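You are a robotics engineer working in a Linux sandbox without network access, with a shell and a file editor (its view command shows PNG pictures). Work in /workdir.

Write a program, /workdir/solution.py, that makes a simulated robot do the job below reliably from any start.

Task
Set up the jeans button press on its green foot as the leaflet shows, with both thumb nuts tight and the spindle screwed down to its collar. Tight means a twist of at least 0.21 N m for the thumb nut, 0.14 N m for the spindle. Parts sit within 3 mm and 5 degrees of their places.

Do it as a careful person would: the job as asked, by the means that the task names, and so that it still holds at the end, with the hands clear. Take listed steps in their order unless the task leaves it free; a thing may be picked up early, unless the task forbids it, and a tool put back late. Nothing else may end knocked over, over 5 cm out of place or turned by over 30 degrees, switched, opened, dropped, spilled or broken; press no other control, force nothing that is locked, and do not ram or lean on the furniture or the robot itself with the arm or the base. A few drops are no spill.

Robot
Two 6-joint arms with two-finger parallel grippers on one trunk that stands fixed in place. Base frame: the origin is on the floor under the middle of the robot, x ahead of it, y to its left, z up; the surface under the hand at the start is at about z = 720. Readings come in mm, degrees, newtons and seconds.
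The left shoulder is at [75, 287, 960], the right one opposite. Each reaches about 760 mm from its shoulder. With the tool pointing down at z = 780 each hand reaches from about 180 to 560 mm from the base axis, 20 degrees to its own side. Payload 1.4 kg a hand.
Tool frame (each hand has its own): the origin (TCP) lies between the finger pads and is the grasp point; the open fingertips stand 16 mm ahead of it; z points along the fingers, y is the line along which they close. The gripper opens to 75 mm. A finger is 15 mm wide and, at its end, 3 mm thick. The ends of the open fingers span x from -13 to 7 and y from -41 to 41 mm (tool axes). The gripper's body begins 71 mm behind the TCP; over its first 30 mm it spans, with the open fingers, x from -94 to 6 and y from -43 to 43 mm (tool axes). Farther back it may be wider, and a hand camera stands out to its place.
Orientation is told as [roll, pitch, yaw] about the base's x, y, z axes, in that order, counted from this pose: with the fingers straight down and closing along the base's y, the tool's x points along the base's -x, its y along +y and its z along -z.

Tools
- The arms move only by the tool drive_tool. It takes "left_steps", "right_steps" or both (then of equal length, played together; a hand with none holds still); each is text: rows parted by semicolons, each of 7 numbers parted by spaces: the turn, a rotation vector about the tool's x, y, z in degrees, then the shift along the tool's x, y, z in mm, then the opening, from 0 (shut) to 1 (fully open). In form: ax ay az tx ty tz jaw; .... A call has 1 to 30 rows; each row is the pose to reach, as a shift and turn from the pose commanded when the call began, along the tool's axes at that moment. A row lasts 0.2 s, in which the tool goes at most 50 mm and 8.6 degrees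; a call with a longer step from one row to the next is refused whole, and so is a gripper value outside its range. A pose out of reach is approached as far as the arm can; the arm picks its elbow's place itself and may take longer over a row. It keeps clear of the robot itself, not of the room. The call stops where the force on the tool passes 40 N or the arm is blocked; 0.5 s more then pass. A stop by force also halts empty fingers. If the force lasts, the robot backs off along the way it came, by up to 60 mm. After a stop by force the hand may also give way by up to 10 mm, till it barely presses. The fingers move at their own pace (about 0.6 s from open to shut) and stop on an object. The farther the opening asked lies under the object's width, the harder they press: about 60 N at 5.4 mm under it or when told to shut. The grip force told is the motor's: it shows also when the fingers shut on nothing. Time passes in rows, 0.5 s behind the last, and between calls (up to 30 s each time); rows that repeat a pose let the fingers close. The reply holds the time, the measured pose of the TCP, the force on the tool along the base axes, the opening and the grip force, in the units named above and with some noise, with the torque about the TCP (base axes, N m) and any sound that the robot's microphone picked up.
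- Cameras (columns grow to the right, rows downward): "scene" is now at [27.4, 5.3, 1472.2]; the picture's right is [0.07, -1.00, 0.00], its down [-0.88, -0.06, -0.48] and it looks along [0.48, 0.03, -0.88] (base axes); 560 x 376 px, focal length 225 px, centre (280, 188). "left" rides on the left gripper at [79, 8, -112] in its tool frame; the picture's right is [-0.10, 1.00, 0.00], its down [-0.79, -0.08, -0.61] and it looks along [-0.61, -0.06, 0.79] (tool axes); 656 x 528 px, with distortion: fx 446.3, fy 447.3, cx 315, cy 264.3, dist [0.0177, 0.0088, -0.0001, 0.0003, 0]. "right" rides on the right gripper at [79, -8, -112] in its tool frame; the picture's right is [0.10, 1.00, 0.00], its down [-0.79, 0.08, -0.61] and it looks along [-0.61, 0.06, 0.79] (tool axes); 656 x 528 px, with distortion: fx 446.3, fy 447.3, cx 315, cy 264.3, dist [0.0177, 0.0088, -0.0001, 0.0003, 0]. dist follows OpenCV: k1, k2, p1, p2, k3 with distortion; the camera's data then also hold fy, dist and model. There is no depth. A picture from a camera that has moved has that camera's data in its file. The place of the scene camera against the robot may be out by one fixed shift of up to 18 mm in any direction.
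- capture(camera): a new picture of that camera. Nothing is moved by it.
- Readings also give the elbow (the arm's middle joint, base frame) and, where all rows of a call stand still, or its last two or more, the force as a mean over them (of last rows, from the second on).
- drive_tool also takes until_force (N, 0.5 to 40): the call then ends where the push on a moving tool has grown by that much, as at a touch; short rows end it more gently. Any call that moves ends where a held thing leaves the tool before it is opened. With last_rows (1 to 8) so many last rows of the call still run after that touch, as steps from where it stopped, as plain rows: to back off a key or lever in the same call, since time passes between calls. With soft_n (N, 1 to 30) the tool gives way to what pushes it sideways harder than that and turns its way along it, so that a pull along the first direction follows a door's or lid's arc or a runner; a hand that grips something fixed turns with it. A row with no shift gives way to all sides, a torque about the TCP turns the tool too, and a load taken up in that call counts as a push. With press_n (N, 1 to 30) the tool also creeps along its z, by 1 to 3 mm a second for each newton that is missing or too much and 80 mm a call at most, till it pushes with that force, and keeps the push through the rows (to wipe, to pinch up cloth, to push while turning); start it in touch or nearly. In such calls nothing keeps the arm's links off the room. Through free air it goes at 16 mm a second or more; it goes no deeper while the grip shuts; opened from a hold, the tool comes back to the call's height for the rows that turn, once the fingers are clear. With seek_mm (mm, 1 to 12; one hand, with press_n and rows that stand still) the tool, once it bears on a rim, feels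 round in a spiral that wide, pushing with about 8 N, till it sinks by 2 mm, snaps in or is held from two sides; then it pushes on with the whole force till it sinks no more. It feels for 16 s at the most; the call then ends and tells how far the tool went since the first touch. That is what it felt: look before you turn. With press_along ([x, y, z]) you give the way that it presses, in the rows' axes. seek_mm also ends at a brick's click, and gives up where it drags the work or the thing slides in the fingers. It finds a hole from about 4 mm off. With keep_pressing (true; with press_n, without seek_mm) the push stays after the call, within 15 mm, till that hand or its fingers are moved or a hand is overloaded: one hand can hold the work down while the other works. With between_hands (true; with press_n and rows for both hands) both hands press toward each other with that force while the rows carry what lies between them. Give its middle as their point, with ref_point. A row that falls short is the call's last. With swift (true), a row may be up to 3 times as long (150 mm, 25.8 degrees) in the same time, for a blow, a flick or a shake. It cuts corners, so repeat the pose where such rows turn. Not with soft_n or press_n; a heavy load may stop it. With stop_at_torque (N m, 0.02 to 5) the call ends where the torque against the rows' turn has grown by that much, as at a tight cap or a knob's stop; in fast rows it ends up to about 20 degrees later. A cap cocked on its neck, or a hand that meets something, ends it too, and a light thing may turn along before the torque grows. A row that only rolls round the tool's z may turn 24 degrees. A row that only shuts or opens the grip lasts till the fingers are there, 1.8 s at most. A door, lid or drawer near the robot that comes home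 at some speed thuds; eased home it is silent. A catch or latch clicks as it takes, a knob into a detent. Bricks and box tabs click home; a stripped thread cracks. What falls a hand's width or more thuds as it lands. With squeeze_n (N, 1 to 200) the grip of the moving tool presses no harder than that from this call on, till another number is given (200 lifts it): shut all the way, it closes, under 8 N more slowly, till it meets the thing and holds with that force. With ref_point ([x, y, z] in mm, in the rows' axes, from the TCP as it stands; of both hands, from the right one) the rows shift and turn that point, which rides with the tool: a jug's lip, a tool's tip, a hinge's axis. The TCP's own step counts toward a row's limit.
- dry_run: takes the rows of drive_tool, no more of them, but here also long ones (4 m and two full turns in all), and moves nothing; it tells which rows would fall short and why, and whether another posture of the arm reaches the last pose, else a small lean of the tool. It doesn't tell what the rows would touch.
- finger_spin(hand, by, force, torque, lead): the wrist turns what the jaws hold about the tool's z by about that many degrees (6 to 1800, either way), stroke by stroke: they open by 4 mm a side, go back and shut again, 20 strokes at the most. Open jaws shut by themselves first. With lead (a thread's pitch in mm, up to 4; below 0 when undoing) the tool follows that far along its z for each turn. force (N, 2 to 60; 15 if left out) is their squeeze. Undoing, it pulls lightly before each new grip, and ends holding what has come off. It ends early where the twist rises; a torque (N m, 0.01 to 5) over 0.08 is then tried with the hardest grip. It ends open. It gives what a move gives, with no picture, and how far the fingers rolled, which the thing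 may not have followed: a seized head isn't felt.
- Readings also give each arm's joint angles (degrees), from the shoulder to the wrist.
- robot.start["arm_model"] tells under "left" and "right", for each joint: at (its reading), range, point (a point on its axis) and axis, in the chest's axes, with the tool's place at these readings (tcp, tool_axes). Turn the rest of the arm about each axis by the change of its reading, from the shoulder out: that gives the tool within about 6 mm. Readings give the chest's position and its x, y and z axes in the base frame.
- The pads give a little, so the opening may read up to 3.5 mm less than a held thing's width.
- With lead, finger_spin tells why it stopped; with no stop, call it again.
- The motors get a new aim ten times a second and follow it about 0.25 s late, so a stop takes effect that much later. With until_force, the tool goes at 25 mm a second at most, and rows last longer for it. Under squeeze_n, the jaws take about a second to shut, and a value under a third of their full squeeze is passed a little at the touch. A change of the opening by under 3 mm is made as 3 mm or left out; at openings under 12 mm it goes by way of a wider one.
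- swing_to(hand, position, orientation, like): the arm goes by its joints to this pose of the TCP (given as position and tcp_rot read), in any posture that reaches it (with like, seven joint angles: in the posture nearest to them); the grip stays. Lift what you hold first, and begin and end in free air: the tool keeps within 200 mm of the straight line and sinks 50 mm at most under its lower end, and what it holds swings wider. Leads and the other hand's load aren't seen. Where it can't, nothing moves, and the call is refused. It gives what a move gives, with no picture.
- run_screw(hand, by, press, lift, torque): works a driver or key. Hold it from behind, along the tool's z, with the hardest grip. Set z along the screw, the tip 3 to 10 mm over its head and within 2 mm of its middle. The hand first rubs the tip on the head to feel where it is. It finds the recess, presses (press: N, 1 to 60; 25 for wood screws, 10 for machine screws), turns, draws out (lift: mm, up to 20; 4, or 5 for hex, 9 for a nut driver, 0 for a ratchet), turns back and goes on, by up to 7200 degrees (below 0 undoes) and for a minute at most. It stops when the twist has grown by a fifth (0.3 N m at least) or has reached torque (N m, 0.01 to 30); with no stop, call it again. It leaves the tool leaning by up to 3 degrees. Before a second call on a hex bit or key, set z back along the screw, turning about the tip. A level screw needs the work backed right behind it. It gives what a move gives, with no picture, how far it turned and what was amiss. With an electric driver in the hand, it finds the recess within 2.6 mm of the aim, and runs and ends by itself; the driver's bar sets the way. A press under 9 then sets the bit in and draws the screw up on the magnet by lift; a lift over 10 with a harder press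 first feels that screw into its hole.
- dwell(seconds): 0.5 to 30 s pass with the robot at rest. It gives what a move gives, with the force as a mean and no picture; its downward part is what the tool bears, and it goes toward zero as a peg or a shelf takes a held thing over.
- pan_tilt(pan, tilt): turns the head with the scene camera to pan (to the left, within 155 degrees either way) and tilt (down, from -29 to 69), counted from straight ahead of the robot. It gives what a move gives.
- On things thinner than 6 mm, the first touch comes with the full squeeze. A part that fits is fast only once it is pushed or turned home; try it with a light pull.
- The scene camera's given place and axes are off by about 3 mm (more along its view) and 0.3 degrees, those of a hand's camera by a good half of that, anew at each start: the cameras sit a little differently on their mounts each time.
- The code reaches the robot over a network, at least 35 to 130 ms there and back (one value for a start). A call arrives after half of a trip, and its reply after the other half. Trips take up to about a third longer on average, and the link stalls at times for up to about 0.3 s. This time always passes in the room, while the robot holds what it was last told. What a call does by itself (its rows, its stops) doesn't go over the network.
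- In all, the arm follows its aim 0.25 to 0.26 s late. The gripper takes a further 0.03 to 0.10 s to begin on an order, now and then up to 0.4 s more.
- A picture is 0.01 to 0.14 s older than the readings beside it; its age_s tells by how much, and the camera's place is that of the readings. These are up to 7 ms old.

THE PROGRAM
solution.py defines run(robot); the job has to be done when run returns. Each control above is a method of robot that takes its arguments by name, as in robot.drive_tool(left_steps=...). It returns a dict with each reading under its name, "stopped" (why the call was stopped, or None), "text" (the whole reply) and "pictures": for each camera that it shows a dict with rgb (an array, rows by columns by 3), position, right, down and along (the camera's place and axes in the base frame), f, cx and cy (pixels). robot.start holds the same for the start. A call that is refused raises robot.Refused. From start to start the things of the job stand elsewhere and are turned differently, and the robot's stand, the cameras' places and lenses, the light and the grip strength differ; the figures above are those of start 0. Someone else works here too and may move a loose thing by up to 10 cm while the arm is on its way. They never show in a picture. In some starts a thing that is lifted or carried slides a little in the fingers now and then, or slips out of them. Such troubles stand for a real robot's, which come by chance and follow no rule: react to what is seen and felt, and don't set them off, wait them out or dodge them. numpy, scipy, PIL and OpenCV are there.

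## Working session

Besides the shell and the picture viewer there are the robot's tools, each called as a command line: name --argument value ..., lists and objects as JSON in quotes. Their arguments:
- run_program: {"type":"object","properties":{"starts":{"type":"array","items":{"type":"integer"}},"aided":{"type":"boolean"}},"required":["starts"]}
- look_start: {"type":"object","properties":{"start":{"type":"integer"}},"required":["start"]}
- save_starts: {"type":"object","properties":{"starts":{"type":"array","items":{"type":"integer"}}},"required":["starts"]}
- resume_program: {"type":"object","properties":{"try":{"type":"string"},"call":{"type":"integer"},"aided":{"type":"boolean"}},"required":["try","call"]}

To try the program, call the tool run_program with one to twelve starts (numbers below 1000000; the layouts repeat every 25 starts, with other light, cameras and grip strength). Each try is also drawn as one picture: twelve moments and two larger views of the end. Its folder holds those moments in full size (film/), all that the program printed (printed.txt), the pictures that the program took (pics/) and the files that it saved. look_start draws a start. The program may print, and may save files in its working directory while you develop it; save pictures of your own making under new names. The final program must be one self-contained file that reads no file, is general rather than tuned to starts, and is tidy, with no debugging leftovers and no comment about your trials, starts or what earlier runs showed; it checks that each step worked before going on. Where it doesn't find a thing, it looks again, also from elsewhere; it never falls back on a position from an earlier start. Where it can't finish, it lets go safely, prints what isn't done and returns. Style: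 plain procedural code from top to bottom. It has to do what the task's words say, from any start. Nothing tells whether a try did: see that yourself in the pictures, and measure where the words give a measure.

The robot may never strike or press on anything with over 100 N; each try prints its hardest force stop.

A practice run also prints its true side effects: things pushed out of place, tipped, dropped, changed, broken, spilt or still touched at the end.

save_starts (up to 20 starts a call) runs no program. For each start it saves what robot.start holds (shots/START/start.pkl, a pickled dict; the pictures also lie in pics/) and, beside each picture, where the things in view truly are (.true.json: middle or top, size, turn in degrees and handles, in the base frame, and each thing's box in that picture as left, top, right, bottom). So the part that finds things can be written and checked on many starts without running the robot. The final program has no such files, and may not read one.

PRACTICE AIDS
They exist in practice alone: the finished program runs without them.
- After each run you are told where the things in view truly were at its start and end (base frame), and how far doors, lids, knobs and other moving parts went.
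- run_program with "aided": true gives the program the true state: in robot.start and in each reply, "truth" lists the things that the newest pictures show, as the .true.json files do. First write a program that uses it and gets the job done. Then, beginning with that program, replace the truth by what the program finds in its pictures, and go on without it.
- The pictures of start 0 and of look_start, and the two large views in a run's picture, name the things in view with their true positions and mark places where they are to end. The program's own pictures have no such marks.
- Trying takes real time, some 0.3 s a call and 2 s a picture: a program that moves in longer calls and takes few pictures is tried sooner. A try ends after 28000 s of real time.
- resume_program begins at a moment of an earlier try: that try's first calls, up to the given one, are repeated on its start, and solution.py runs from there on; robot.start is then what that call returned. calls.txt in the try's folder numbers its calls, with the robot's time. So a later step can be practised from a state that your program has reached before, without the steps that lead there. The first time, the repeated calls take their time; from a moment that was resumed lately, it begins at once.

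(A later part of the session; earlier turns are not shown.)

run_program --starts '[100,101,103,104,107,108,109,111,112,113,115,116]' --aided true

```text
start 100: the program ran to its end; ended at 1229 s after 751 calls; force stops 0; side effects: none; picture: runs/050_start100/film.png
truly, at the start (base frame, mm): cup die middle [437.0, -98.0, 756.0], turned -97.0 degrees; punch plate middle [431.0, 342.0, 743.0], turned -79.0 degrees; bridge middle [257.0, 10.0, 733.0], turned 108.0 degrees; spring sleeve middle [541.0, 149.0, 738.0], turned 28.0 degrees; spring sleeve middle [396.0, 216.0, 738.0], turned -64.0 degrees; thumb nut middle [375.0, -266.0, 728.0], turned -21.0 degrees; thumb nut middle [299.0, -253.0, 728.0], turned 111.0 degrees; spindle middle [426.0, -183.0, 765.0], turned -97.0 degrees; die block middle [431.0, -143.0, 738.0], turned -97.0 degrees; scrap tray middle [417.0, -425.0, 737.0], turned -90.0 degrees; plate rest middle [431.0, 342.0, 731.0], turned -79.0 degrees
truly, at the end (base frame, mm): cup die middle [417.0, 50.0, 742.0], turned -127.0 degrees; punch plate middle [417.0, 50.0, 779.0], turned 90.0 degrees; bridge middle [417.0, 50.0, 825.0], turned 90.0 degrees; spring sleeve middle [416.0, -2.0, 760.0], turned 9.0 degrees; spring sleeve middle [417.0, 102.0, 760.0], turned -83.0 degrees; thumb nut middle [417.0, -2.0, 838.0], turned 61.0 degrees; thumb nut middle [417.0, 102.0, 838.0], turned -152.0 degrees; spindle middle [417.0, 50.0, 835.0], turned -80.0 degrees; plate rest middle [430.0, 342.0, 731.0], turned -79.0 degrees; scrap tray middle [417.0, -425.0, 737.0], turned -90.0 degrees; clamp nut middle [407.0, -650.0, 869.0], turned -90.0 degrees; grader lid middle [407.0, -650.0, 844.0], turned -90.0 degrees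; red sieve middle [407.0, -650.0, 822.0], turned -90.0 degrees; die block middle [430.0, -143.0, 738.0], turned -97.0 degrees; cracked sieve middle [407.0, -650.0, 801.0], turned -90.0 degrees
The press is set up.

start 101: the program ran to its end; ended at 1224 s after 725 calls; force stops 0; side effects: none; picture: runs/050_start101/film.png
truly, at the start (base frame, mm): cup die middle [566.0, -102.0, 756.0], turned -106.0 degrees; punch plate middle [549.0, 328.0, 743.0], turned -84.0 degrees; bridge middle [343.0, 193.0, 733.0], turned 101.0 degrees; spring sleeve middle [374.0, 60.0, 738.0], turned -5.0 degrees; thumb nut middle [379.0, -48.0, 728.0], turned -180.0 degrees; thumb nut middle [561.0, 152.0, 728.0], turned 73.0 degrees; spindle middle [542.0, -184.0, 765.0], turned -106.0 degrees; clamp nut middle [457.0, -600.0, 869.0], turned -90.0 degrees; grader lid middle [457.0, -600.0, 844.0], turned -90.0 degrees; red sieve middle [457.0, -600.0, 822.0], turned -90.0 degrees; cracked sieve middle [457.0, -600.0, 801.0], turned -90.0 degrees; scrap tray middle [467.0, -375.0, 737.0], turned -90.0 degrees; blue sieve middle [457.0, -600.0, 780.0], turned -90.0 degrees; green sieve middle [457.0, -600.0, 759.0], turned -90.0 degrees; grader base middle [457.0, -600.0, 795.0], turned -90.0 degrees; plate rest middle [549.0, 328.0, 731.0], turned -84.0 degrees
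truly, at the end (base frame, mm): cup die middle [467.0, 100.0, 742.0], turned -72.0 degrees; punch plate middle [466.0, 100.0, 779.0], turned -90.0 degrees; bridge middle [466.0, 100.0, 825.0], turned 90.0 degrees; spring sleeve middle [467.0, 152.0, 760.0], turned 122.0 degrees; thumb nut middle [467.0, 48.0, 838.0], turned -120.0 degrees; thumb nut middle [467.0, 152.0, 838.0], turned 170.0 degrees; spindle middle [466.0, 100.0, 835.0], turned -80.0 degrees; clamp nut middle [457.0, -600.0, 869.0], turned -90.0 degrees; grader lid middle [457.0, -600.0, 844.0], turned -90.0 degrees; scrap tray middle [467.0, -375.0, 737.0], turned -90.0 degrees; red sieve middle [457.0, -600.0, 822.0], turned -90.0 degrees; cracked sieve middle [457.0, -600.0, 801.0], turned -90.0 degrees; plate rest middle [548.0, 328.0, 731.0], turned -84.0 degrees; blue sieve middle [457.0, -600.0, 780.0], turned -90.0 degrees; green sieve middle [457.0, -600.0, 759.0], turned -90.0 degrees
The press is set up.

start 103: the program ran to its end; ended at 1332 s after 781 calls; force stops 0; side effects: none; picture: runs/050_start103/film.png
truly, at the start (base frame, mm): cup die middle [541.0, -169.0, 756.0], turned -78.0 degrees; punch plate middle [575.0, 249.0, 743.0], turned -82.0 degrees; bridge middle [446.0, 279.0, 733.0], turned -40.0 degrees; spring sleeve middle [432.0, 173.0, 738.0], turned -99.0 degrees; thumb nut middle [626.0, 65.0, 728.0], turned 127.0 degrees; thumb nut middle [450.0, 87.0, 728.0], turned -9.0 degrees; spindle middle [559.0, -253.0, 765.0], turned -78.0 degrees; plate rest middle [575.0, 249.0, 731.0], turned -82.0 degrees; die block middle [550.0, -213.0, 738.0], turned -78.0 degrees
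truly, at the end (base frame, mm): cup die middle [517.0, 50.0, 742.0], turned -90.0 degrees; punch plate middle [518.0, 50.0, 779.0], turned -90.0 degrees; bridge middle [518.0, 50.0, 825.0], turned -90.0 degrees; spring sleeve middle [517.0, 102.0, 760.0], turned -21.0 degrees; spring sleeve middle [517.0, -3.0, 760.0], turned -109.0 degrees; thumb nut middle [517.0, 102.0, 838.0], turned -162.0 degrees; thumb nut middle [517.0, -2.0, 838.0], turned 67.0 degrees; spindle middle [518.0, 50.0, 835.0], turned -17.0 degrees; scrap tray middle [517.0, -425.0, 737.0], turned -90.0 degrees; die block middle [549.0, -212.0, 738.0], turned -78.0 degrees; grader lid middle [507.0, -650.0, 844.0], turned -90.0 degrees
The press is set up.

start 104: the program ran to its end; ended at 1225 s after 754 calls; force stops 0; side effects: none; picture: runs/050_start104/film.png
truly, at the start (base frame, mm): cup die middle [447.0, -45.0, 756.0], turned -81.0 degrees; punch plate middle [529.0, 301.0, 743.0], turned -112.0 degrees; bridge middle [345.0, 65.0, 733.0], turned 79.0 degrees; spring sleeve middle [603.0, 116.0, 738.0], turned 54.0 degrees; spring sleeve middle [416.0, 252.0, 738.0], turned 68.0 degrees; thumb nut middle [614.0, -49.0, 728.0], turned 97.0 degrees; thumb nut middle [347.0, -177.0, 728.0], turned 14.0 degrees; spindle middle [460.0, -129.0, 765.0], turned -81.0 degrees; clamp nut middle [457.0, -550.0, 869.0], turned -90.0 degrees; grader lid middle [457.0, -550.0, 844.0], turned -90.0 degrees; red sieve middle [457.0, -550.0, 822.0], turned -90.0 degrees; cracked sieve middle [457.0, -550.0, 801.0], turned -90.0 degrees; blue sieve middle [457.0, -550.0, 780.0], turned -90.0 degrees; green sieve middle [457.0, -550.0, 759.0], turned -90.0 degrees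; grader base middle [457.0, -550.0, 795.0], turned -90.0 degrees; scrap tray middle [467.0, -325.0, 737.0], turned -90.0 degrees
truly, at the end (base frame, mm): cup die middle [467.0, 150.0, 742.0], turned -39.0 degrees; punch plate middle [467.0, 151.0, 779.0], turned 90.0 degrees; bridge middle [467.0, 151.0, 825.0], turned 90.0 degrees; spring sleeve middle [467.0, 202.0, 760.0], turned 36.0 degrees; spring sleeve middle [467.0, 98.0, 760.0], turned -35.0 degrees; thumb nut middle [467.0, 202.0, 838.0], turned 175.0 degrees; thumb nut middle [467.0, 98.0, 838.0], turned 103.0 degrees; spindle middle [467.0, 151.0, 835.0], turned -80.0 degrees; clamp nut middle [457.0, -550.0, 869.0], turned -90.0 degrees; grader lid middle [457.0, -550.0, 844.0], turned -90.0 degrees; red sieve middle [457.0, -550.0, 822.0], turned -90.0 degrees; cracked sieve middle [457.0, -550.0, 801.0], turned -90.0 degrees; scrap tray middle [467.0, -325.0, 737.0], turned -90.0 degrees; blue sieve middle [457.0, -550.0, 780.0], turned -90.0 degrees; plate rest middle [529.0, 301.0, 731.0], turned -112.0 degrees; green sieve middle [457.0, -550.0, 759.0], turned -90.0 degrees
The sleeve: it is not where it was seen.
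The press is set up.

start 107: the program ran to its end; ended at 1283 s after 780 calls; force stops 0; side effects: none; picture: runs/050_start107/film.png
truly, at the start (base frame, mm): cup die middle [542.0, -54.0, 756.0], turned -111.0 degrees; punch plate middle [448.0, 249.0, 743.0], turned -70.0 degrees; bridge middle [296.0, 318.0, 733.0], turned 114.0 degrees; spring sleeve middle [491.0, 357.0, 738.0], turned -73.0 degrees; spring sleeve middle [527.0, 167.0, 738.0], turned -37.0 degrees; thumb nut middle [412.0, -292.0, 728.0], turned -154.0 degrees; thumb nut middle [517.0, 57.0, 728.0], turned -39.0 degrees; spindle middle [511.0, -133.0, 765.0], turned -111.0 degrees; plate rest middle [448.0, 249.0, 731.0], turned -70.0 degrees; die block middle [525.0, -96.0, 738.0], turned -111.0 degrees
truly, at the end (base frame, mm): cup die middle [417.0, 50.0, 742.0], turned -129.0 degrees; punch plate middle [418.0, 50.0, 779.0], turned -90.0 degrees; bridge middle [416.0, 50.0, 825.0], turned 90.0 degrees; spring sleeve middle [417.0, -2.0, 760.0], turned -118.0 degrees; spring sleeve middle [417.0, 102.0, 760.0], turned -47.0 degrees; thumb nut middle [417.0, -2.0, 838.0], turned -106.0 degrees; thumb nut middle [417.0, 102.0, 838.0], turned 35.0 degrees; spindle middle [416.0, 50.0, 835.0], turned -79.0 degrees; scrap tray middle [417.0, -425.0, 737.0], turned -90.0 degrees; clamp nut middle [407.0, -650.0, 869.0], turned -90.0 degrees; plate rest middle [448.0, 249.0, 731.0], turned -70.0 degrees; grader lid middle [407.0, -650.0, 844.0], turned -90.0 degrees; red sieve middle [407.0, -650.0, 822.0], turned -90.0 degrees; cracked sieve middle [407.0, -650.0, 801.0], turned -90.0 degrees
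The spindle: the right hand was stopped: stopped in row 9 (right hand): the held thing left the tool; the commanded pose is now the measured one.
The press is set up.

start 108: the program ran to its end; ended at 1233 s after 734 calls; force stops 0; side effects: none; picture: runs/050_start108/film.png
truly, at the start (base frame, mm): cup die middle [403.0, -144.0, 756.0], turned -119.0 degrees; punch plate middle [489.0, 301.0, 743.0], turned -120.0 degrees; bridge middle [512.0, 112.0, 733.0], turned -107.0 degrees; spring sleeve middle [352.0, 328.0, 738.0], turned -127.0 degrees; spring sleeve middle [571.0, 9.0, 738.0], turned 59.0 degrees; thumb nut middle [316.0, 112.0, 728.0], turned 86.0 degrees; thumb nut middle [552.0, -96.0, 728.0], turned -178.0 degrees; spindle middle [363.0, -219.0, 765.0], turned -119.0 degrees; die block middle [382.0, -184.0, 738.0], turned -119.0 degrees; scrap tray middle [417.0, -425.0, 737.0], turned -90.0 degrees; plate rest middle [489.0, 301.0, 731.0], turned -120.0 degrees
truly, at the end (base frame, mm): cup die middle [417.0, 49.0, 742.0], turned -140.0 degrees; punch plate middle [417.0, 50.0, 779.0], turned 90.0 degrees; bridge middle [417.0, 50.0, 825.0], turned -90.0 degrees; spring sleeve middle [417.0, 102.0, 760.0], turned 83.0 degrees; thumb nut middle [417.0, -2.0, 838.0], turned 85.0 degrees; thumb nut middle [417.0, 102.0, 838.0], turned -128.0 degrees; spindle middle [417.0, 50.0, 835.0], turned -79.0 degrees; clamp nut middle [407.0, -650.0, 869.0], turned -90.0 degrees; scrap tray middle [417.0, -425.0, 737.0], turned -90.0 degrees; die block middle [381.0, -184.0, 738.0], turned -119.0 degrees; plate rest middle [488.0, 301.0, 731.0], turned -120.0 degrees; grader lid middle [407.0, -650.0, 844.0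], turned -90.0 degrees; red sieve middle [407.0, -650.0, 822.0], turned -90.0 degrees; cracked sieve middle [407.0, -650.0, 801.0], turned -90.0 degrees
The press is set up.

start 109: the program ran to its end; ended at 1414 s after 870 calls; force stops 0; side effects: none; picture: runs/050_start109/film.png
truly, at the start (base frame, mm): cup die middle [452.0, -185.0, 756.0], turned -64.0 degrees; punch plate middle [545.0, 285.0, 743.0], turned -78.0 degrees; bridge middle [427.0, 284.0, 733.0], turned 101.0 degrees; spring sleeve middle [387.0, 176.0, 738.0], turned 168.0 degrees; spring sleeve middle [430.0, 88.0, 738.0], turned -33.0 degrees; thumb nut middle [660.0, 60.0, 728.0], turned 2.0 degrees; thumb nut middle [402.0, -104.0, 728.0], turned -100.0 degrees; spindle middle [489.0, -261.0, 765.0], turned -64.0 degrees; die block middle [472.0, -225.0, 738.0], turned -64.0 degrees; plate rest middle [545.0, 285.0, 731.0], turned -78.0 degrees
truly, at the end (base frame, mm): cup die middle [518.0, 50.0, 742.0], turned -11.0 degrees; punch plate middle [517.0, 51.0, 779.0], turned -90.0 degrees; bridge middle [517.0, 50.0, 825.0], turned 91.0 degrees; spring sleeve middle [517.0, 102.0, 760.0], turned 161.0 degrees; spring sleeve middle [517.0, -1.0, 760.0], turned -32.0 degrees; thumb nut middle [517.0, 102.0, 838.0], turned 40.0 degrees; thumb nut middle [517.0, -2.0, 838.0], turned -79.0 degrees; spindle middle [517.0, 50.0, 835.0], turned -20.0 degrees; die block middle [470.0, -222.0, 738.0], turned -64.0 degrees; scrap tray middle [517.0, -425.0, 737.0], turned -90.0 degrees; plate rest middle [545.0, 285.0, 731.0], turned -78.0 degrees
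The nut: the left hand was stopped: stopped in row 5 (left hand): the held thing left the tool; the commanded pose is now the measured one.
The nut: it is not where it was seen.
The press is set up.

start 111: the program ran to its end; ended at 1509 s after 921 calls; force stops 0; side effects: none; picture: runs/050_start111/film.png
truly, at the start (base frame, mm): cup die middle [617.0, -48.0, 756.0], turned -102.0 degrees; punch plate middle [508.0, 297.0, 743.0], turned -82.0 degrees; bridge middle [499.0, 466.0, 733.0], turned 142.0 degrees; spring sleeve middle [383.0, 277.0, 738.0], turned 153.0 degrees; spring sleeve middle [406.0, 341.0, 738.0], turned 178.0 degrees; thumb nut middle [427.0, -7.0, 728.0], turned -168.0 degrees; thumb nut middle [391.0, -126.0, 728.0], turned 149.0 degrees; spindle middle [600.0, -131.0, 765.0], turned -102.0 degrees; plate rest middle [508.0, 297.0, 731.0], turned -82.0 degrees; die block middle [608.0, -92.0, 738.0], turned -102.0 degrees
truly, at the end (base frame, mm): cup die middle [518.0, 100.0, 742.0], turned -80.0 degrees; punch plate middle [517.0, 100.0, 779.0], turned -90.0 degrees; bridge middle [517.0, 100.0, 825.0], turned 90.0 degrees; spring sleeve middle [517.0, 152.0, 760.0], turned 130.0 degrees; spring sleeve middle [517.0, 48.0, 760.0], turned 140.0 degrees; thumb nut middle [517.0, 48.0, 838.0], turned -149.0 degrees; spindle middle [599.0, -130.0, 765.0], turned -101.0 degrees; clamp nut middle [507.0, -600.0, 869.0], turned -90.0 degrees; grader lid middle [507.0, -600.0, 844.0], turned -90.0 degrees; scrap tray middle [517.0, -375.0, 737.0], turned -90.0 degrees; plate rest middle [509.0, 297.0, 731.0], turned -82.0 degrees; red sieve middle [507.0, -600.0, 822.0], turned -90.0 degrees; cracked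 sieve middle [507.0, -600.0, 801.0], turned -90.0 degrees
The nut: the left hand was stopped: stopped in row 5 (left hand): the held thing left the tool; the commanded pose is now the measured one.
The nut: it is nowhere to be seen.
The nut: it is nowhere to be seen.
The nut: it is nowhere to be seen.
The nut: it is nowhere to be seen.
The nut: it is nowhere to be seen.
The nut: it is not where it was seen.
The nut: it is not where it was seen.
The nut: it is not where it was seen.
The nut: it is not where it was seen.
The nut: it is not where it was seen.
The nut: it is not where it was seen.
The nut: it is not where it was seen.
Stopped, as the nut does not get to its place. Not done: nut, spindle.

start 112: the program ran to its end; ended at 1246 s after 769 calls; force stops 0; side effects: none; picture: runs/050_start112/film.png
truly, at the start (base frame, mm): cup die middle [532.0, -5.0, 756.0], turned -54.0 degrees; punch plate middle [417.0, 386.0, 743.0], turned -57.0 degrees; bridge middle [335.0, 211.0, 733.0], turned 60.0 degrees; spring sleeve middle [466.0, 256.0, 738.0], turned -44.0 degrees; spring sleeve middle [342.0, 40.0, 738.0], turned 65.0 degrees; thumb nut middle [547.0, 117.0, 728.0], turned -13.0 degrees; thumb nut middle [409.0, -230.0, 728.0], turned 73.0 degrees; spindle middle [582.0, -74.0, 765.0], turned -54.0 degrees; die block middle [559.0, -42.0, 738.0], turned -54.0 degrees; scrap tray middle [417.0, -375.0, 737.0], turned -90.0 degrees; plate rest middle [417.0, 386.0, 731.0], turned -57.0 degrees
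truly, at the end (base frame, mm): cup die middle [418.0, 100.0, 742.0], turned -12.0 degrees; punch plate middle [416.0, 100.0, 779.0], turned -90.0 degrees; bridge middle [418.0, 101.0, 825.0], turned 90.0 degrees; spring sleeve middle [416.0, 152.0, 760.0], turned -60.0 degrees; thumb nut middle [417.0, 48.0, 838.0], turned 51.0 degrees; thumb nut middle [417.0, 152.0, 838.0], turned 157.0 degrees; spindle middle [418.0, 101.0, 835.0], turned -10.0 degrees; clamp nut middle [407.0, -600.0, 869.0], turned -90.0 degrees; grader lid middle [407.0, -600.0, 844.0], turned -90.0 degrees; plate rest middle [418.0, 386.0, 731.0], turned -57.0 degrees; scrap tray middle [417.0, -375.0, 737.0], turned -90.0 degrees; red sieve middle [407.0, -600.0, 822.0], turned -90.0 degrees; cracked sieve middle [407.0, -600.0, 801.0], turned -90.0 degrees; blue sieve middle [407.0, -600.0, 780.0], turned -90.0 degrees; green sieve middle [407.0, -600.0, 759.0], turned -90.0 degrees
The press is set up.

start 113: the program ran to its end; ended at 1294 s after 796 calls; force stops 0; side effects: none; picture: runs/050_start113/film.png
truly, at the start (base frame, mm): cup die middle [519.0, -164.0, 756.0], turned -66.0 degrees; punch plate middle [537.0, 272.0, 743.0], turned -93.0 degrees; bridge middle [395.0, 134.0, 733.0], turned 124.0 degrees; spring sleeve middle [653.0, 222.0, 738.0], turned 39.0 degrees; spring sleeve middle [604.0, 332.0, 738.0], turned 130.0 degrees; thumb nut middle [664.0, 69.0, 728.0], turned 137.0 degrees; thumb nut middle [347.0, -175.0, 728.0], turned 110.0 degrees; spindle middle [554.0, -241.0, 765.0], turned -66.0 degrees; plate rest middle [537.0, 272.0, 731.0], turned -93.0 degrees; die block middle [537.0, -205.0, 738.0], turned -66.0 degrees
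truly, at the end (base frame, mm): cup die middle [517.0, 50.0, 742.0], turned -20.0 degrees; punch plate middle [517.0, 50.0, 779.0], turned -90.0 degrees; bridge middle [517.0, 50.0, 825.0], turned 89.0 degrees; spring sleeve middle [517.0, -2.0, 760.0], turned 101.0 degrees; thumb nut middle [517.0, 102.0, 838.0], turned -174.0 degrees; thumb nut middle [517.0, -2.0, 838.0], turned 114.0 degrees; spindle middle [517.0, 50.0, 835.0], turned -19.0 degrees; scrap tray middle [517.0, -425.0, 737.0], turned -90.0 degrees; die block middle [537.0, -204.0, 738.0], turned -67.0 degrees; plate rest middle [537.0, 271.0, 731.0], turned -93.0 degrees
The press is set up.

start 115: the program ran to its end; ended at 1185 s after 726 calls; force stops 0; side effects: none; picture: runs/050_start115/film.png
truly, at the start (base frame, mm): cup die middle [597.0, -32.0, 756.0], turned -101.0 degrees; punch plate middle [418.0, 296.0, 743.0], turned -110.0 degrees; bridge middle [578.0, 210.0, 733.0], turned 81.0 degrees; spring sleeve middle [497.0, 1.0, 738.0], turned 22.0 degrees; spring sleeve middle [342.0, -68.0, 738.0], turned 179.0 degrees; thumb nut middle [401.0, -203.0, 728.0], turned -148.0 degrees; thumb nut middle [260.0, 77.0, 728.0], turned 89.0 degrees; spindle middle [580.0, -115.0, 765.0], turned -101.0 degrees; plate rest middle [418.0, 296.0, 731.0], turned -110.0 degrees; die block middle [588.0, -76.0, 738.0], turned -101.0 degrees; scrap tray middle [417.0, -425.0, 737.0], turned -90.0 degrees
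truly, at the end (base frame, mm): cup die middle [417.0, 50.0, 742.0], turned -74.0 degrees; punch plate middle [417.0, 50.0, 779.0], turned 90.0 degrees; bridge middle [418.0, 50.0, 825.0], turned 90.0 degrees; spring sleeve middle [417.0, 102.0, 760.0], turned 23.0 degrees; thumb nut middle [417.0, -2.0, 838.0], turned -93.0 degrees; thumb nut middle [417.0, 102.0, 838.0], turned 176.0 degrees; spindle middle [418.0, 50.0, 835.0], turned -79.0 degrees; plate rest middle [417.0, 297.0, 731.0], turned -110.0 degrees; scrap tray middle [417.0, -425.0, 737.0], turned -90.0 degrees; clamp nut middle [407.0, -650.0, 869.0], turned -90.0 degrees; grader lid middle [407.0, -650.0, 844.0], turned -90.0 degrees; red sieve middle [407.0, -650.0, 822.0], turned -90.0 degrees; cracked sieve middle [407.0, -650.0, 801.0], turned -90.0 degrees
The press is set up.

start 116: the program ran to its end; ended at 1225 s after 734 calls; force stops 0; side effects: none; picture: runs/050_start116/film.png
truly, at the start (base frame, mm): cup die middle [502.0, -169.0, 756.0], turned -123.0 degrees; punch plate middle [581.0, 279.0, 743.0], turned -66.0 degrees; bridge middle [407.0, 300.0, 733.0], turned -101.0 degrees; spring sleeve middle [634.0, 111.0, 738.0], turned -32.0 degrees; spring sleeve middle [345.0, -20.0, 738.0], turned 144.0 degrees; thumb nut middle [589.0, 22.0, 728.0], turned 22.0 degrees; thumb nut middle [303.0, -157.0, 728.0], turned 49.0 degrees; spindle middle [456.0, -241.0, 765.0], turned -123.0 degrees; die block middle [478.0, -207.0, 738.0], turned -123.0 degrees; scrap tray middle [467.0, -425.0, 737.0], turned -90.0 degrees
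truly, at the end (base frame, mm): cup die middle [467.0, 50.0, 742.0], turned -140.0 degrees; punch plate middle [468.0, 50.0, 779.0], turned -90.0 degrees; bridge middle [467.0, 49.0, 825.0], turned 90.0 degrees; spring sleeve middle [467.0, 101.0, 760.0], turned -43.0 degrees; spring sleeve middle [467.0, -2.0, 760.0], turned 144.0 degrees; thumb nut middle [467.0, 102.0, 838.0], turned 97.0 degrees; thumb nut middle [467.0, -2.0, 838.0], turned 52.0 degrees; spindle middle [467.0, 49.0, 835.0], turned -95.0 degrees; scrap tray middle [467.0, -425.0, 737.0], turned -90.0 degrees; die block middle [476.0, -207.0, 738.0], turned -122.0 degrees; clamp nut middle [457.0, -650.0, 869.0], turned -90.0 degrees; grader lid middle [457.0, -650.0, 844.0], turned -90.0 degrees
The press is set up.
```

```bash
cd /workdir; rm -rf src_050; cp -r src src_050; awk '/FITTED nut/{f=1} f{print}' runs/050_start111/debug.txt | cut -c1-260 | head -70; cat show.py
```

```text
[503 784] FITTED nut 1
[505 787] survey rest 0.95 [502. 290.] block 0.92 [600. -97.]
[507 789] survey rest 0.95 [502. 289.] block 0.93 [603. -95.]
[509 792] survey rest 0.95 [502. 288.] block 0.93 [604. -99.]
[511 794] survey rest 0.95 [502. 291.] block 0.92 [600. -99.]
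[515 799] survey rest 0.85 [502. 291.] block 0.80 [ 600. -102.]
[518 802] survey block 0.83 [599. -98.] rest 0.77 [502. 291.]
[523 812] survey rest 0.95 [514. 293.] block 0.75 [599. -98.]
[528 820] survey rest 0.93 [510. 292.] block 0.67 [599. -98.]
[531 825] survey rest 0.84 [510. 292.] block 0.60 [599. -98.]
[534 828] survey block 0.82 [601. -98.] rest 0.76 [510. 292.]
[537 832] survey block 0.74 [601. -98.] rest 0.68 [510. 292.]
[542 840] survey block 0.88 [ 595. -103.] rest 0.78 [614. -55.]
[542 840] TROUBLE nut it is nowhere to be seen [([517.0, 48.0, 838.0], -149.0, 0), ([507.0, -600.0, 869.0], -90.0, 0)]
[545 844] survey rest 0.95 [502. 290.] block 0.92 [600. -95.]
[549 850]   any nut [587.5 109.4 735. ] [(np.float64(0.31), 88, 111), (np.float64(0.3), 89, 111), (np.float64(0.28), 60, 110), (np.float64(0.28), 59, 111)]
[552 855]   any nut [592.2  49.7 735. ] [(np.float64(0.95), 89, 25), (np.float64(0.93), 89, 0), (np.float64(0.87), 88, 24), (np.float64(0.86), 91, 23)]
[555 863] survey rest 0.95 [502. 289.] block 0.93 [603. -95.]
[557 865] survey rest 0.95 [502. 288.] block 0.93 [ 604. -100.]
[559 867] survey rest 0.95 [502. 291.] block 0.93 [600. -96.]
[563 872] survey rest 0.86 [502. 291.] block 0.80 [ 606. -104.]
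[566 876] survey block 0.83 [600. -99.] rest 0.77 [502. 291.]
[571 885] survey rest 0.95 [514. 293.] block 0.75 [600. -99.]
[576 893] survey rest 0.93 [510. 292.] block 0.67 [600. -99.]
[579 898] survey rest 0.84 [510. 292.] block 0.60 [600. -99.]
[582 903]   any nut [663.   41.4 735. ] [(np.float64(0.41), 178, 1), (np.float64(0.41), 87, 0), (np.float64(0.39), 178, 13), (np.float64(0.39), 2, 0)]
[585 909] survey block 0.82 [599. -99.] rest 0.76 [510. 292.]
[588 912]   any nut [531.  232.8 735. ] [(np.float64(1.21), 85, 25), (np.float64(1.17), 85, 24), (np.float64(1.15), 85, 12), (np.float64(1.15), 85, 0)]
[591 920]   any nut [494.4 261.7 758.5] [(np.float64(1.01), 95, 11), (np.float64(1.0), 94, 11), (np.float64(0.99), 92, 0), (np.float64(0.99), 93, -1)]
[591 920]   best 2.1 [501.1 261.5 746.3] lean 85.22 low 732.4 TRUE [([517.0, 48.0, 838.0], -149.0, 0)]
[594 928] survey block 0.74 [599. -99.] rest 0.68 [510. 292.]
[599 936] survey block 0.88 [600. -97.] rest 0.61 [510. 292.]
[599 936] TROUBLE nut it is nowhere to be seen [([517.0, 48.0, 838.0], -149.0, 0), ([507.0, -600.0, 869.0], -90.0, 0)]
[602 939] survey rest 0.94 [502. 291.] block 0.92 [605. -97.]
[606 945]   any nut [588.3 109.  735. ] [(np.float64(0.33), 88, 111), (np.float64(0.32), 91, 109), (np.float64(0.28), 60, 110), (np.float64(0.28), 60, 110)]
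[609 951]   any nut [591.1  49.1 735. ] [(np.float64(1.01), 85, 25), (np.float64(1.0), 83, 14), (np.float64(0.89), 87, 1), (np.float64(0.89), 91, 23)]
[612 959] survey rest 0.95 [502. 289.] block 0.93 [603. -95.]
[614 961] survey rest 0.95 [502. 288.] block 0.93 [604. -99.]
[616 963] survey rest 0.95 [502. 290.] block 0.92 [600. -96.]
[620 968] survey rest 0.85 [502. 290.] block 0.83 [600. -96.]
[623 972] survey block 0.83 [599. -98.] rest 0.77 [502. 290.]
[628 981] survey rest 0.95 [515. 292.] block 0.75 [599. -98.]
[633 990] survey rest 0.93 [510. 292.] block 0.67 [599. -98.]
[636 994] survey rest 0.84 [510. 292.] block 0.61 [599. -98.]
[639 1000]   any nut [663.5  42.5 735. ] [(np.float64(0.42), 179, 1), (np.float64(0.41), 87, 0), (np.float64(0.4), 89, 0), (np.float64(0.39), 178, 13)]
[642 1006] survey block 0.82 [ 600. -100.] rest 0.76 [510. 292.]
[645 1009]   any nut [529.1 234.3 735. ] [(np.float64(1.19), 85, 25), (np.float64(1.19), 85, 0), (np.float64(1.05), 87, 12), (np.float64(0.9), 90, 12)]
[648 1016]   any nut [494.2 261.8 758.6] [(np.float64(1.18), 57, 1), (np.float64(1.16), 58, 13), (np.float64(1.15), 60, 12), (np.float64(1.15), 57, 1)]
[648 1016]   best 2.04 [507.5 261.1 734.3] lean 84.82 low 720.34 TRUE [([517.0, 48.0, 838.0], -149.0, 0)]
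[651 1024] survey block 0.74 [ 600. -100.] rest 0.68 [510. 292.]
[656 1032] survey block 0.87 [ 596. -101.] rest 0.78 [615. -53.]
[656 1032] TROUBLE nut it is nowhere to be seen [([517.0, 48.0, 838.0], -149.0, 0), ([507.0, -600.0, 869.0], -90.0, 0)]
[659 1036] survey rest 0.95 [502. 290.] block 0.92 [601. -96.]
[663 1042]   any nut [587.7 109.6 735. ] [(np.float64(0.32), 91, 110), (np.float64(0.31), 89, 111), (np.float64(0.28), 1, 109), (np.float64(0.28), 60, 110)]
[666 1047]   any nut [590.8  49.8 735. ] [(np.float64(0.99), 86, 25), (np.float64(0.86), 91, 23), (np.float64(0.7), 90, 109), (np.float64(0.49), 60, 0)]
[669 1055] survey rest 0.95 [502. 289.] block 0.93 [603. -95.]
[671 1058] survey rest 0.95 [502. 288.] block 0.93 [604. -99.]
[673 1060] survey rest 0.95 [502. 290.] block 0.93 [600. -97.]
[677 1065] survey rest 0.86 [502. 290.] block 0.83 [600. -97.]
[680 1068] survey block 0.83 [ 599. -100.] rest 0.77 [502. 290.]
[685 1077] survey rest 0.95 [514. 288.] block 0.75 [ 599. -100.]
[690 1086] survey rest 0.93 [510. 292.] block 0.67 [ 599. -100.]
[693 1090] survey rest 0.84 [510. 292.] block 0.60 [ 599. -100.]
[696 1095]   any nut [664.2  42.4 735. ] [(np.float64(0.41), 90, 0), (np.float64(0.41), 88, 0), (np.float64(0.4), 179, 1), (np.float64(0.4), 88, 0)]
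[699 1101] survey block 0.82 [ 599. -100.] rest 0.76 [510. 292.]
[702 1105] survey block 0.74 [ 599. -100.] rest 0.68 [510. 292.]
[707 1113] survey block 0.89 [ 598. -100.] rest 0.61 [510. 292.]
[707 1113] TROUBLE nut it is nowhere to be seen [([517.0, 48.0, 838.0], -149.0, 0), ([507.0, -600.0, 869.0], -90.0, 0)]
[710 1117] survey rest 0.95 [502. 292.] block 0.92 [606. -96.]
[714 1123]   any nut [588.2 108.9 735. ] [(np.float64(0.32), 89, 111), (np.float64(0.32), 91, 109), (np.float64(0.31), 90, 110), (np.float64(0.3), 89, 111)]
from dev import *
import sys,glob,os
def load(run):
    d=glob.glob('/workdir/runs/'+run+'*')[0] if not os.path.isdir('/workdir/runs/'+run) else '/workdir/runs/'+run
    L=pickle.load(open(d+'/log.pkl','rb'))
    fs=sorted([f for f in glob.glob(d+'/pics/*.png') if not os.path.basename(f).startswith('000_')],key=lambda f:int(os.path.basename(f).split('_')[0]))
    for v,f in zip(L['views'],fs[-len(L['views']):]): v['file']=f
    return d,L
def get(d,v):
    f=v['file']
    V=prepare(dict(v['raw'],rgb=cv2.imread(f)[:,:,::-1])); V['camera']=v['camera']; V['tool']=v['tool']; V['drawn']=v['drawn']
    V['hidden']=np.unpackbits(np.frombuffer(zlib.decompress(v['hidden']),np.uint8) if isinstance(v['hidden'],bytes) else v['hidden'])[:V['hidden'].size].reshape(V['hidden'].shape); return V
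if __name__=='__main__':
    d,L=load(sys.argv[1]); ims=[]
    for c in sys.argv[2:]:
        v=min(L['views'],key=lambda v:abs(v['call']-int(c))); im=drawn(get(d,v))
        im=im[110:528,70:590].copy() if v['hand']!='scene' else cv2.resize(im[::-1,::-1],(520,418))
        cv2.putText(im,str(v['call']),(5,20),0,0.7,(0,0,255),2); ims.append(im)
    n=3 if len(ims)>4 or len(ims)==3 else 2
    while len(ims)%n: ims.append(ims[0]*0)
    cv2.imwrite('/workdir/v/a.png',np.vstack([np.hstack(ims[i:i+n]) for i in range(0,len(ims),n)]))
```

View /workdir/runs/050_start111/film.png

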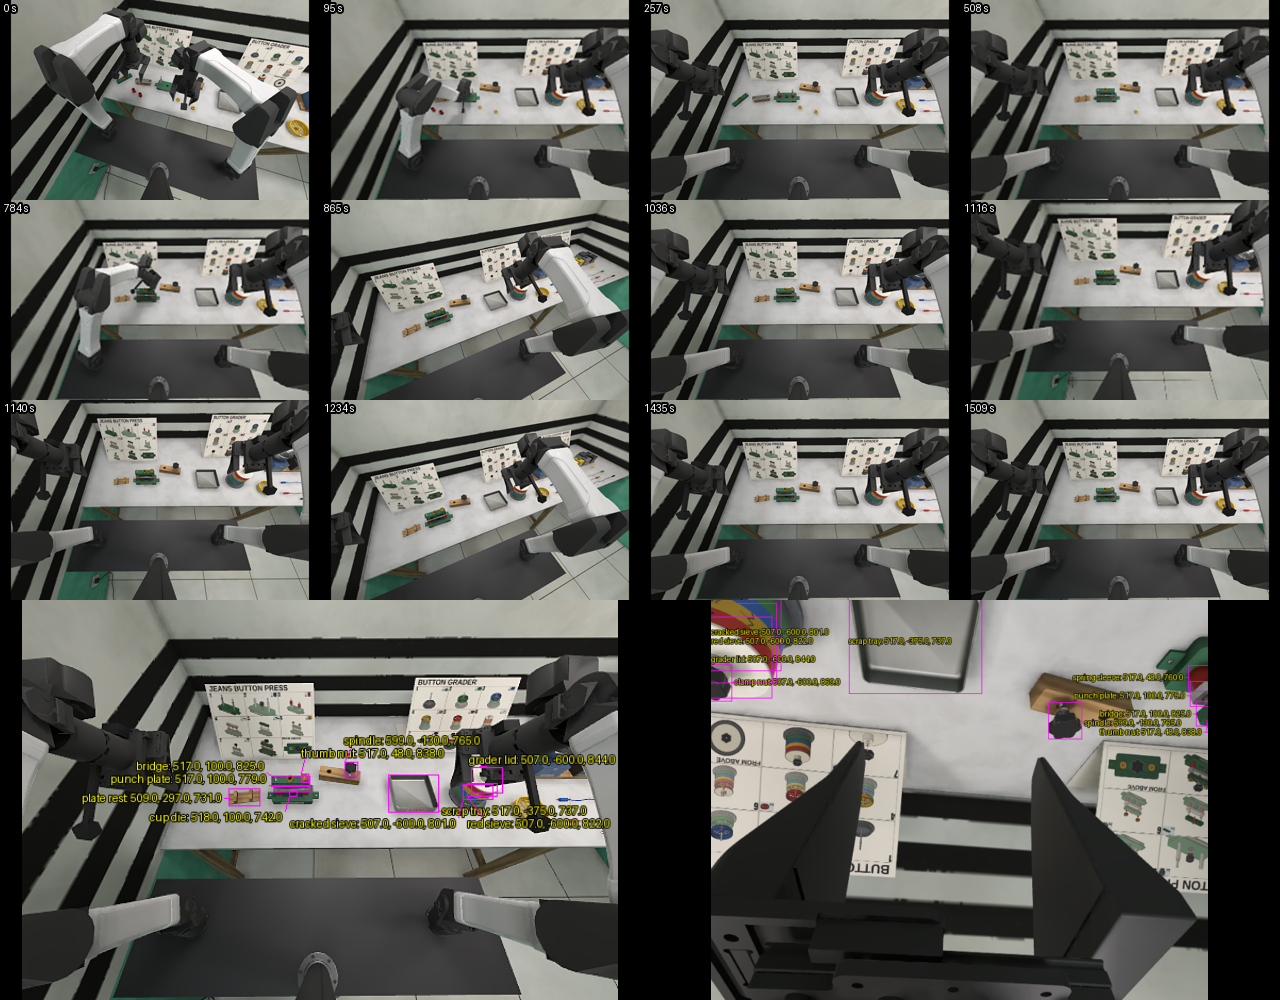

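```bash
cd /workdir; awk '/FITTED bridge/{f=1} f{print} /turned/{if(f) exit}' runs/050_start111/debug.txt | cut -c1-280 | head -40; echo; awk '/FITTED nut/{n++} n==1{print} /turned/{if(n) exit}' runs/050_start109/debug.txt | cut -c1-280 | head -50; echo;  awk '/FITTED bridge/{f=1} f{print} /turned/{if(f) exit}' runs/050_start109/debug.txt | cut -c1-280 | head -40
```

```text
[323 446] FITTED bridge 0
[325 450] survey rest 0.95 [502. 290.] nut 0.93 [ 385. -133.] nut 0.93 [421. -14.] block 0.93 [600. -97.]
[325 450] plan {'name': 'nut', 'hand': 'left', 'tilt': 30, 'ease': 0.81, 'seat_yaw': 40.26, 'yaw': 320.0} [28, 5.5, 0, 0.0, 0.0, 5.0]
[329 457]   near 0.88 [(0.87, 103), (0.86, 102)] [422.6 -13.5 720.5] [ 2.   0.8  0.5  0.   0.  -0. ]
[332 461]   near 0.91 [(0.78, 92), (0.78, 92)] [421.5 -12.4 720.8] [-1.1  1.1  0.3 -0.   0.  -0. ]
[334 464]     down 0 [-0.7  0.3 -0.9] 0.45
[335 466]   gripped 27.0 26.6 [ 1.2 -0.7  0.8  0.4  0.  -0.5]
[338 468]   in hand nut 0.8 59 [-1.  -0.8  0.8 -1.3 -0.7  0. ] y -0.4
[339 470]   STOP stopped in row 5 (left hand): the held thing left the tool; the commanded pose is now the measured one left joints allow a turn about the tool's z of: [120.0, -120.0] | stopped in row 5 (left hand): the held thing left the tool; the commanded pose is now the meas
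[339 470] TROUBLE nut the left hand was stopped: stopped in row 5 (left hand): the held thing left the tool; the commanded pose is now the measured one [([427.0, -9.0, 749.0], -169.0, 1), ([391.0, -126.0, 728.0], 149.0, 0), ([507.0, -600.0, 869.0], -90.0, 0)]
[340 471]    SOUND left joints allow a turn about the tool's z of: [120.0, -120.0] | heard: thud
[346 478]   press 0.81 264 [ 1.5 -0.8  0.4  0.1  0.1 -0. ]
[346 478]   seen nut 0.08 10 [-0.2 -0.4  2.7  0.3 -0.2  0. ] TRUE []
[348 482] survey rest 0.95 [502. 290.] nut 0.93 [ 385. -133.] block 0.92 [606. -97.]
[352 487]   any nut [420.7 -12.5 720. ] [(np.float64(0.51), 179, 26), (np.float64(0.14), 59, 25), (np.float64(0.14), 61, 11), (np.float64(0.14), 58, 1)]
[355 493]   any nut [ 385.2 -133.1  735. ] [(np.float64(1.53), 3, 1), (np.float64(1.5), 5, 10), (np.float64(1.41), 77, 2), (np.float64(1.41), 77, 2)]
[358 500]   any nut [ 383.  -132.7  732.5] [(np.float64(1.58), 2, 0), (np.float64(1.58), 4, 10), (np.float64(1.44), 78, 1), (np.float64(1.43), 78, 1)]
[358 500]   best 3.18 [ 384.7 -132.9  731.4] lean 2.22 low 720.44 TRUE [([391.0, -126.0, 728.0], 149.0, 0)]
[358 500] plan {'name': 'nut', 'hand': 'left', 'tilt': 40, 'ease': 0.66, 'seat_yaw': 40.26, 'yaw': 309.98} [28, 5.5, 0, 0.0, 0.0, 5.0]
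[363 514]   near 0.91 [(0.91, 107), (0.91, 107)] [ 384.7 -131.9  722. ] [-0.  1.  2. -0.  0. -0.]
[366 518]   near 0.89 [(0.8, 94), (0.81, 95)] [ 384.9 -129.2  722.2] [ 0.2  2.7  0.2 -0.  -0.  -0. ]
[374 531]     down 6 [-3.   1.2 -2.9] 0.83
[375 533]   gripped 26.8 27.4 [ 3.8 -0.4  0.6  0.5  0.5 -0.5]
[378 535]   in hand nut 0.8 56 [-1.3  0.4  0.5 -1.4 -0.7  0. ] y -0.2
[381 541]   in hand nut 0.78 56 [-0.3  0.3 -2.   0.3  0.4 -0. ] y -0.3
[381 541]   press 0.76 282 [ 1.8 -1.1  0.7  0.  -0.1 -0.1]
[382 543]     down 0 [ 0.7 -0.1  1.2] 0.37
[384 544]   in hand nut 0.78 56 [ 0.1  0.  -0.   0.1  0.1  0. ] y -0.2
[384 544]   press 0.76 282 [ 0.3  0.2 -0.1  0.  -0.1 -0.1]
[384 544]    lined [-0.6 -0.  -0.4 -0.   0.   0.1]
[386 546]   sunk to 4 rise 12.74 xy [ 1.1 -0.6] lag [ 0.2  1.   0.6 -0.9  0.6  0. ] T -0.01 F 3.3 gap 26.8 26.7
[386 546]   ways [10.5  8.   3.   7.9 13.   7.4  1.3  2.8]
[388 550]     down 1 [-0.5 -0.4 -1.9] 0.55
[390 551]   in hand nut 0.76 55 [0.  0.  0.  0.1 0.  0. ] y -0.1
[390 551]   press 0.78 286 [-0.4  0.1 -0.2  0.   0.   0. ]
[390 551]    lined [ 0.5 -0.1  1.7  0.1 -0.  -0.1]
[393 556]     down 2 [-0.7 -0.   0. ] 0.57
[394 558]    slide rise 9.13 xy [-3.5 -1.2] lag [ 0.1  1.4  0.9  0.  -1.1 -0.2] T -0.02 F 4.2 gap 26.8 27.2
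[395 560]    slide rise 8.93 xy [-1.7  0.5] lag [ 1.2  1.7 -0.4 -1.4  0.4 -0. ] T 0.03 F 3.2 gap 26.8 27.2
[396 563]    slide rise 8.24 xy [-2.1  0.4] lag [ 1.3  1.7 -0.4 -0.8  0.1  0.4] T 0.05 F 1.9 gap 26.6 26.8

[499 753] FITTED nut 0
[501 757] survey rest 0.95 [539. 275.] block 0.91 [ 463. -231.] nut 0.90 [651.  52.]
[501 757] plan {'name': 'nut', 'hand': 'left', 'tilt': 45, 'ease': 0.59, 'seat_yaw': 55.4, 'yaw': 320.0} [28, 5.5, 0, 0.0, 0.0, 5.0]
[505 764]   near 0.91 [(0.82, 98), (0.83, 99)] [650.1  47.1 719.2] [-1.2 -4.7 -0.8  0.   0.  -0. ]
[508 768]   near 0.88 [(0.81, 95), (0.81, 96)] [649.4  46.7 718.7] [-0.8 -0.4 -0.6 -0.1 -0.  -0. ]
[511 773]     down 1 [ 1.1 -0.6  2.1] 0.8
[512 775]   gripped 26.5 27.7 [-4.8  1.3 -0.1 -0.6 -0.9  0.8]
[515 777]   in hand nut 0.8 66 [ 1.7  1.4  0.4 -0.3 -1.3  0. ] y 0.5
[516 780]   STOP stopped in row 5 (left hand): the held thing left the tool; the commanded pose is now the measured one left joints allow a turn about the tool's z of: [110.0, -130.0] | stopped in row 5 (left hand): the held thing left the tool; the commanded pose is now the meas
[516 780] TROUBLE nut the left hand was stopped: stopped in row 5 (left hand): the held thing left the tool; the commanded pose is now the measured one [([657.0, 62.0, 737.0], 5.0, 1), ([517.0, -2.0, 838.0], -79.0, 0)]
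[523 787]   press 0.76 346 [-0.4  0.3  0.1 -0.  -0.1  0. ]
[523 787]   seen nut 0.04 5 [ 0.1  0.2 -1.3 -0.1  0.1  0. ] TRUE []
[525 790] survey rest 0.95 [540. 275.] block 0.91 [ 463. -231.]
[529 796]   any nut [647.8  50.3 720. ] [(np.float64(0.4), 88, 27), (np.float64(0.38), 88, 27), (np.float64(0.35), 90, 0), (np.float64(0.35), 87, 26)]
[532 800]   any nut [580.4  49.8 735. ] [(np.float64(1.54), 1, -1), (np.float64(1.36), 80, -1), (np.float64(1.31), 3, 10), (np.float64(1.29), 60, -2)]
[535 807]   any nut [584.5 100.2 729.6] [(np.float64(1.6), 2, 0), (np.float64(1.53), 4, 10), (np.float64(1.38), 83, 0), (np.float64(1.37), 84, 0)]
[535 807]   best 3.15 [584.6 105.  731. ] lean 2.07 low 720.08 TRUE [([591.0, 112.0, 728.0], 16.0, 0), ([517.0, -2.0, 838.0], -79.0, 0)]
[535 807] plan {'name': 'nut', 'hand': 'left', 'tilt': 20, 'ease': 0.59, 'seat_yaw': 45.4, 'yaw': 339.98} [28, 5.5, 0, 0.0, 0.0, 5.0]
[538 816]   near 0.27 [(0.04, 5), (0.0, 0)] [535.5  69.8 719.8] [-49.1 -35.2  -0.2  -0.   -0.    0. ]
[538 816] TROUBLE nut it is not where it was seen [([591.0, 112.0, 728.0], 16.0, 0), ([517.0, -2.0, 838.0], -79.0, 0)]
[541 820]   press 0.73 324 [ 0.7 -0.7  0.5  0.  -0.   0.2]
[541 820]   seen nut 0.03 4 [ 0.1  0.2 -1.2 -0.1  0.1 -0. ] TRUE []
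[543 823] survey rest 0.95 [539. 275.] block 0.91 [ 463. -231.]
[547 829]   any nut [584.6 105.  730.5] [(np.float64(1.61), 2, -1), (np.float64(1.4), 78, 0), (np.float64(1.4), 2, 10), (np.float64(1.39), 78, 1)]
[550 836]   any nut [584.  101.3 730.3] [(np.float64(1.54), 4, 10), (np.float64(1.52), 3, 0), (np.float64(1.4), 84, -1), (np.float64(1.38), 84, 0)]
[550 836]   best 3.22 [584.  101.3 730.3] lean 1.86 low 719.41 TRUE [([591.0, 112.0, 728.0], 16.0, 0), ([517.0, -2.0, 838.0], -79.0, 0)]
[550 836] plan {'name': 'nut', 'hand': 'left', 'tilt': 20, 'ease': 0.28, 'seat_yaw': 45.4, 'yaw': 330.02} [28, 5.5, 0, 0.0, 0.0, 5.0]
[553 843]   near 0.89 [(0.91, 108), (0.91, 108)] [584.7 101.8 719.8] [ 0.7  0.4 -0.2  0.   0.  -0. ]
[556 847]   near 0.89 [(0.79, 93), (0.8, 94)] [584.3 100.1 718.3] [-0.4 -1.6 -1.4  0.   0.   0. ]
[558 850]     down 0 [-0.3  0.6  1.1] 0.82
[559 852]   gripped 26.7 27.2 [ 1.6  0.3  1.5 -0.8  0.4 -0. ]
[562 854]   in hand nut 0.75 54 [ 0.9  0.5  0.  -0.2 -0.2 -0. ] y 0.3
[565 859]   in hand nut 0.76 55 [ 0.  -0.1 -0.1  0.  -0.  -0. ] y 0.3
[565 859]   press 0.7 203 [-1.3  0.3  0.4 -0.   0.1  0.2]
[567 863]     down 1 [-0.1  0.2  1.2] 0.41
[569 864]   in hand nut 0.68 50 [-0.   0.2  0.1 -0.  -0.  -0. ] y 0.4
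[569 864]   press 0.7 185 [ 0.  -0.4 -0.1  0.   0.1  0.1]
[569 864]    lined [ 0.7 -0.2 -1.3  0.  -0.  -0.1]
[572 868]   sunk to 4 rise 7.4 xy [-0.5  0.3] lag [-0.1  0.7  0.3 -1.1  0.5 -0.3] T 0.03 F 2.0 gap 26.7 26.8
[573 871] turned rise 6.44 xy [0.  1.4] lag [ 0.1  2.1 -1.1  1.5 -0.3 -1.3] T 0.09 F 1.9 gap 26.7 26.8

[321 434] FITTED bridge 0
[323 438] survey rest 0.95 [539. 275.] block 0.91 [ 463. -231.] nut 0.90 [652.  51.] nut 0.89 [ 396. -112.]
[323 438] plan {'name': 'nut', 'hand': 'right', 'tilt': 25, 'ease': 0.77, 'seat_yaw': 92.82, 'yaw': 30.0} [28, 5.5, 0, 0.0, 0.0, 5.0]
[327 444]   near 0.86 [(0.92, 108), (0.92, 108)] [ 390.8 -111.4  718.5] [-5.3  0.1 -1.5 -0.   0.  -0. ]
[330 448]   near 0.89 [(0.8, 94), (0.8, 94)] [ 390.3 -109.8  718. ] [-0.5  1.7 -0.5 -0.   0.  -0. ]
[333 452]     down 1 [0.3 0.1 1.1] 0.57
[334 454]   gripped 26.7 26.6 [ 0.1  1.  -0.2 -0.5 -0.5 -0.2]
[337 457]   in hand nut 0.76 61 [-1.7  1.6 -0.4  0.4 -0.3  0. ] y 1.1
[340 462]   in hand nut 0.7 56 [-0.1  0.   0.   0.1  0.  -0. ] y 1.1
[340 462]   press 0.74 194 [ 0.8  2.2  1.2  0.3 -0.1  0.1]
[342 466]     down 1 [ 0.1 -0.3 -1.5] 0.46
[344 467]   in hand nut 0.7 55 [-0.1  0.   0.   0.1  0.  -0. ] y 1.2
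[344 467]   press 0.95 190 [ 0.1  0.2 -1.4  0.1 -0.1  0.1]
[344 467]    lined [ 0.1  0.2 -0.  -0.  -0.  -0.2]
[347 471]   sunk to 4 rise 10.9 xy [1.8 0.8] lag [ 0.1  0.7  1.6 -1.9 -0.1 -0.1] T 0.1 F 4.2 gap 26.7 26.6
[347 471]   ways [ 0.   6.8  3.   8.  13.   8.   0.   0. ]
[350 476]     down 2 [ 0.9  0.5 -1.8] 0.68
[352 477]   in hand nut 0.7 55 [ 0.1  0.  -0.   0.1  0.  -0. ] y 1.1
[352 477]   press 0.95 191 [ 0.3 -0.2 -0.3  0.1 -0.  -0. ]
[352 477]    lined [-0.6 -0.2  1.6  0.   0.  -0.4]
[354 481]     down 1 [ 0.4 -0.8 -0.7] 0.54
[355 483]    slide rise 9.95 xy [ 0.2 -0.7] lag [-0.1  1.1  0.8  1.3 -0.6  0.2] T -0.02 F 4.2 gap 26.5 27.4
[356 486]    slide rise 10.26 xy [-0.9  2.8] lag [ 0.6  1.3 -0.3 -1.  -0.  -0.3] T 0.01 F 1.7 gap 26.5 27.9
[357 488]    slide rise 10.28 xy [-1.   3.2] lag [ 0.7  1.7 -1.  -0.5  0.7  0.5] T -0.01 F 3.5 gap 26.5 28.0
[358 490]    slide rise 9.85 xy [-0.4  2.5] lag [ 0.4  1.9 -1.   0.5 -0.7  0.7] T 0.03 F -0.3 gap 26.5 28.0
[359 494] turned rise 10.55 xy [3.3 0.3] lag [ 0.3  2.4 -0.8  2.1 -0.2 -0.4] T 0.11 F 2.4 gap 26.5 28.3
```

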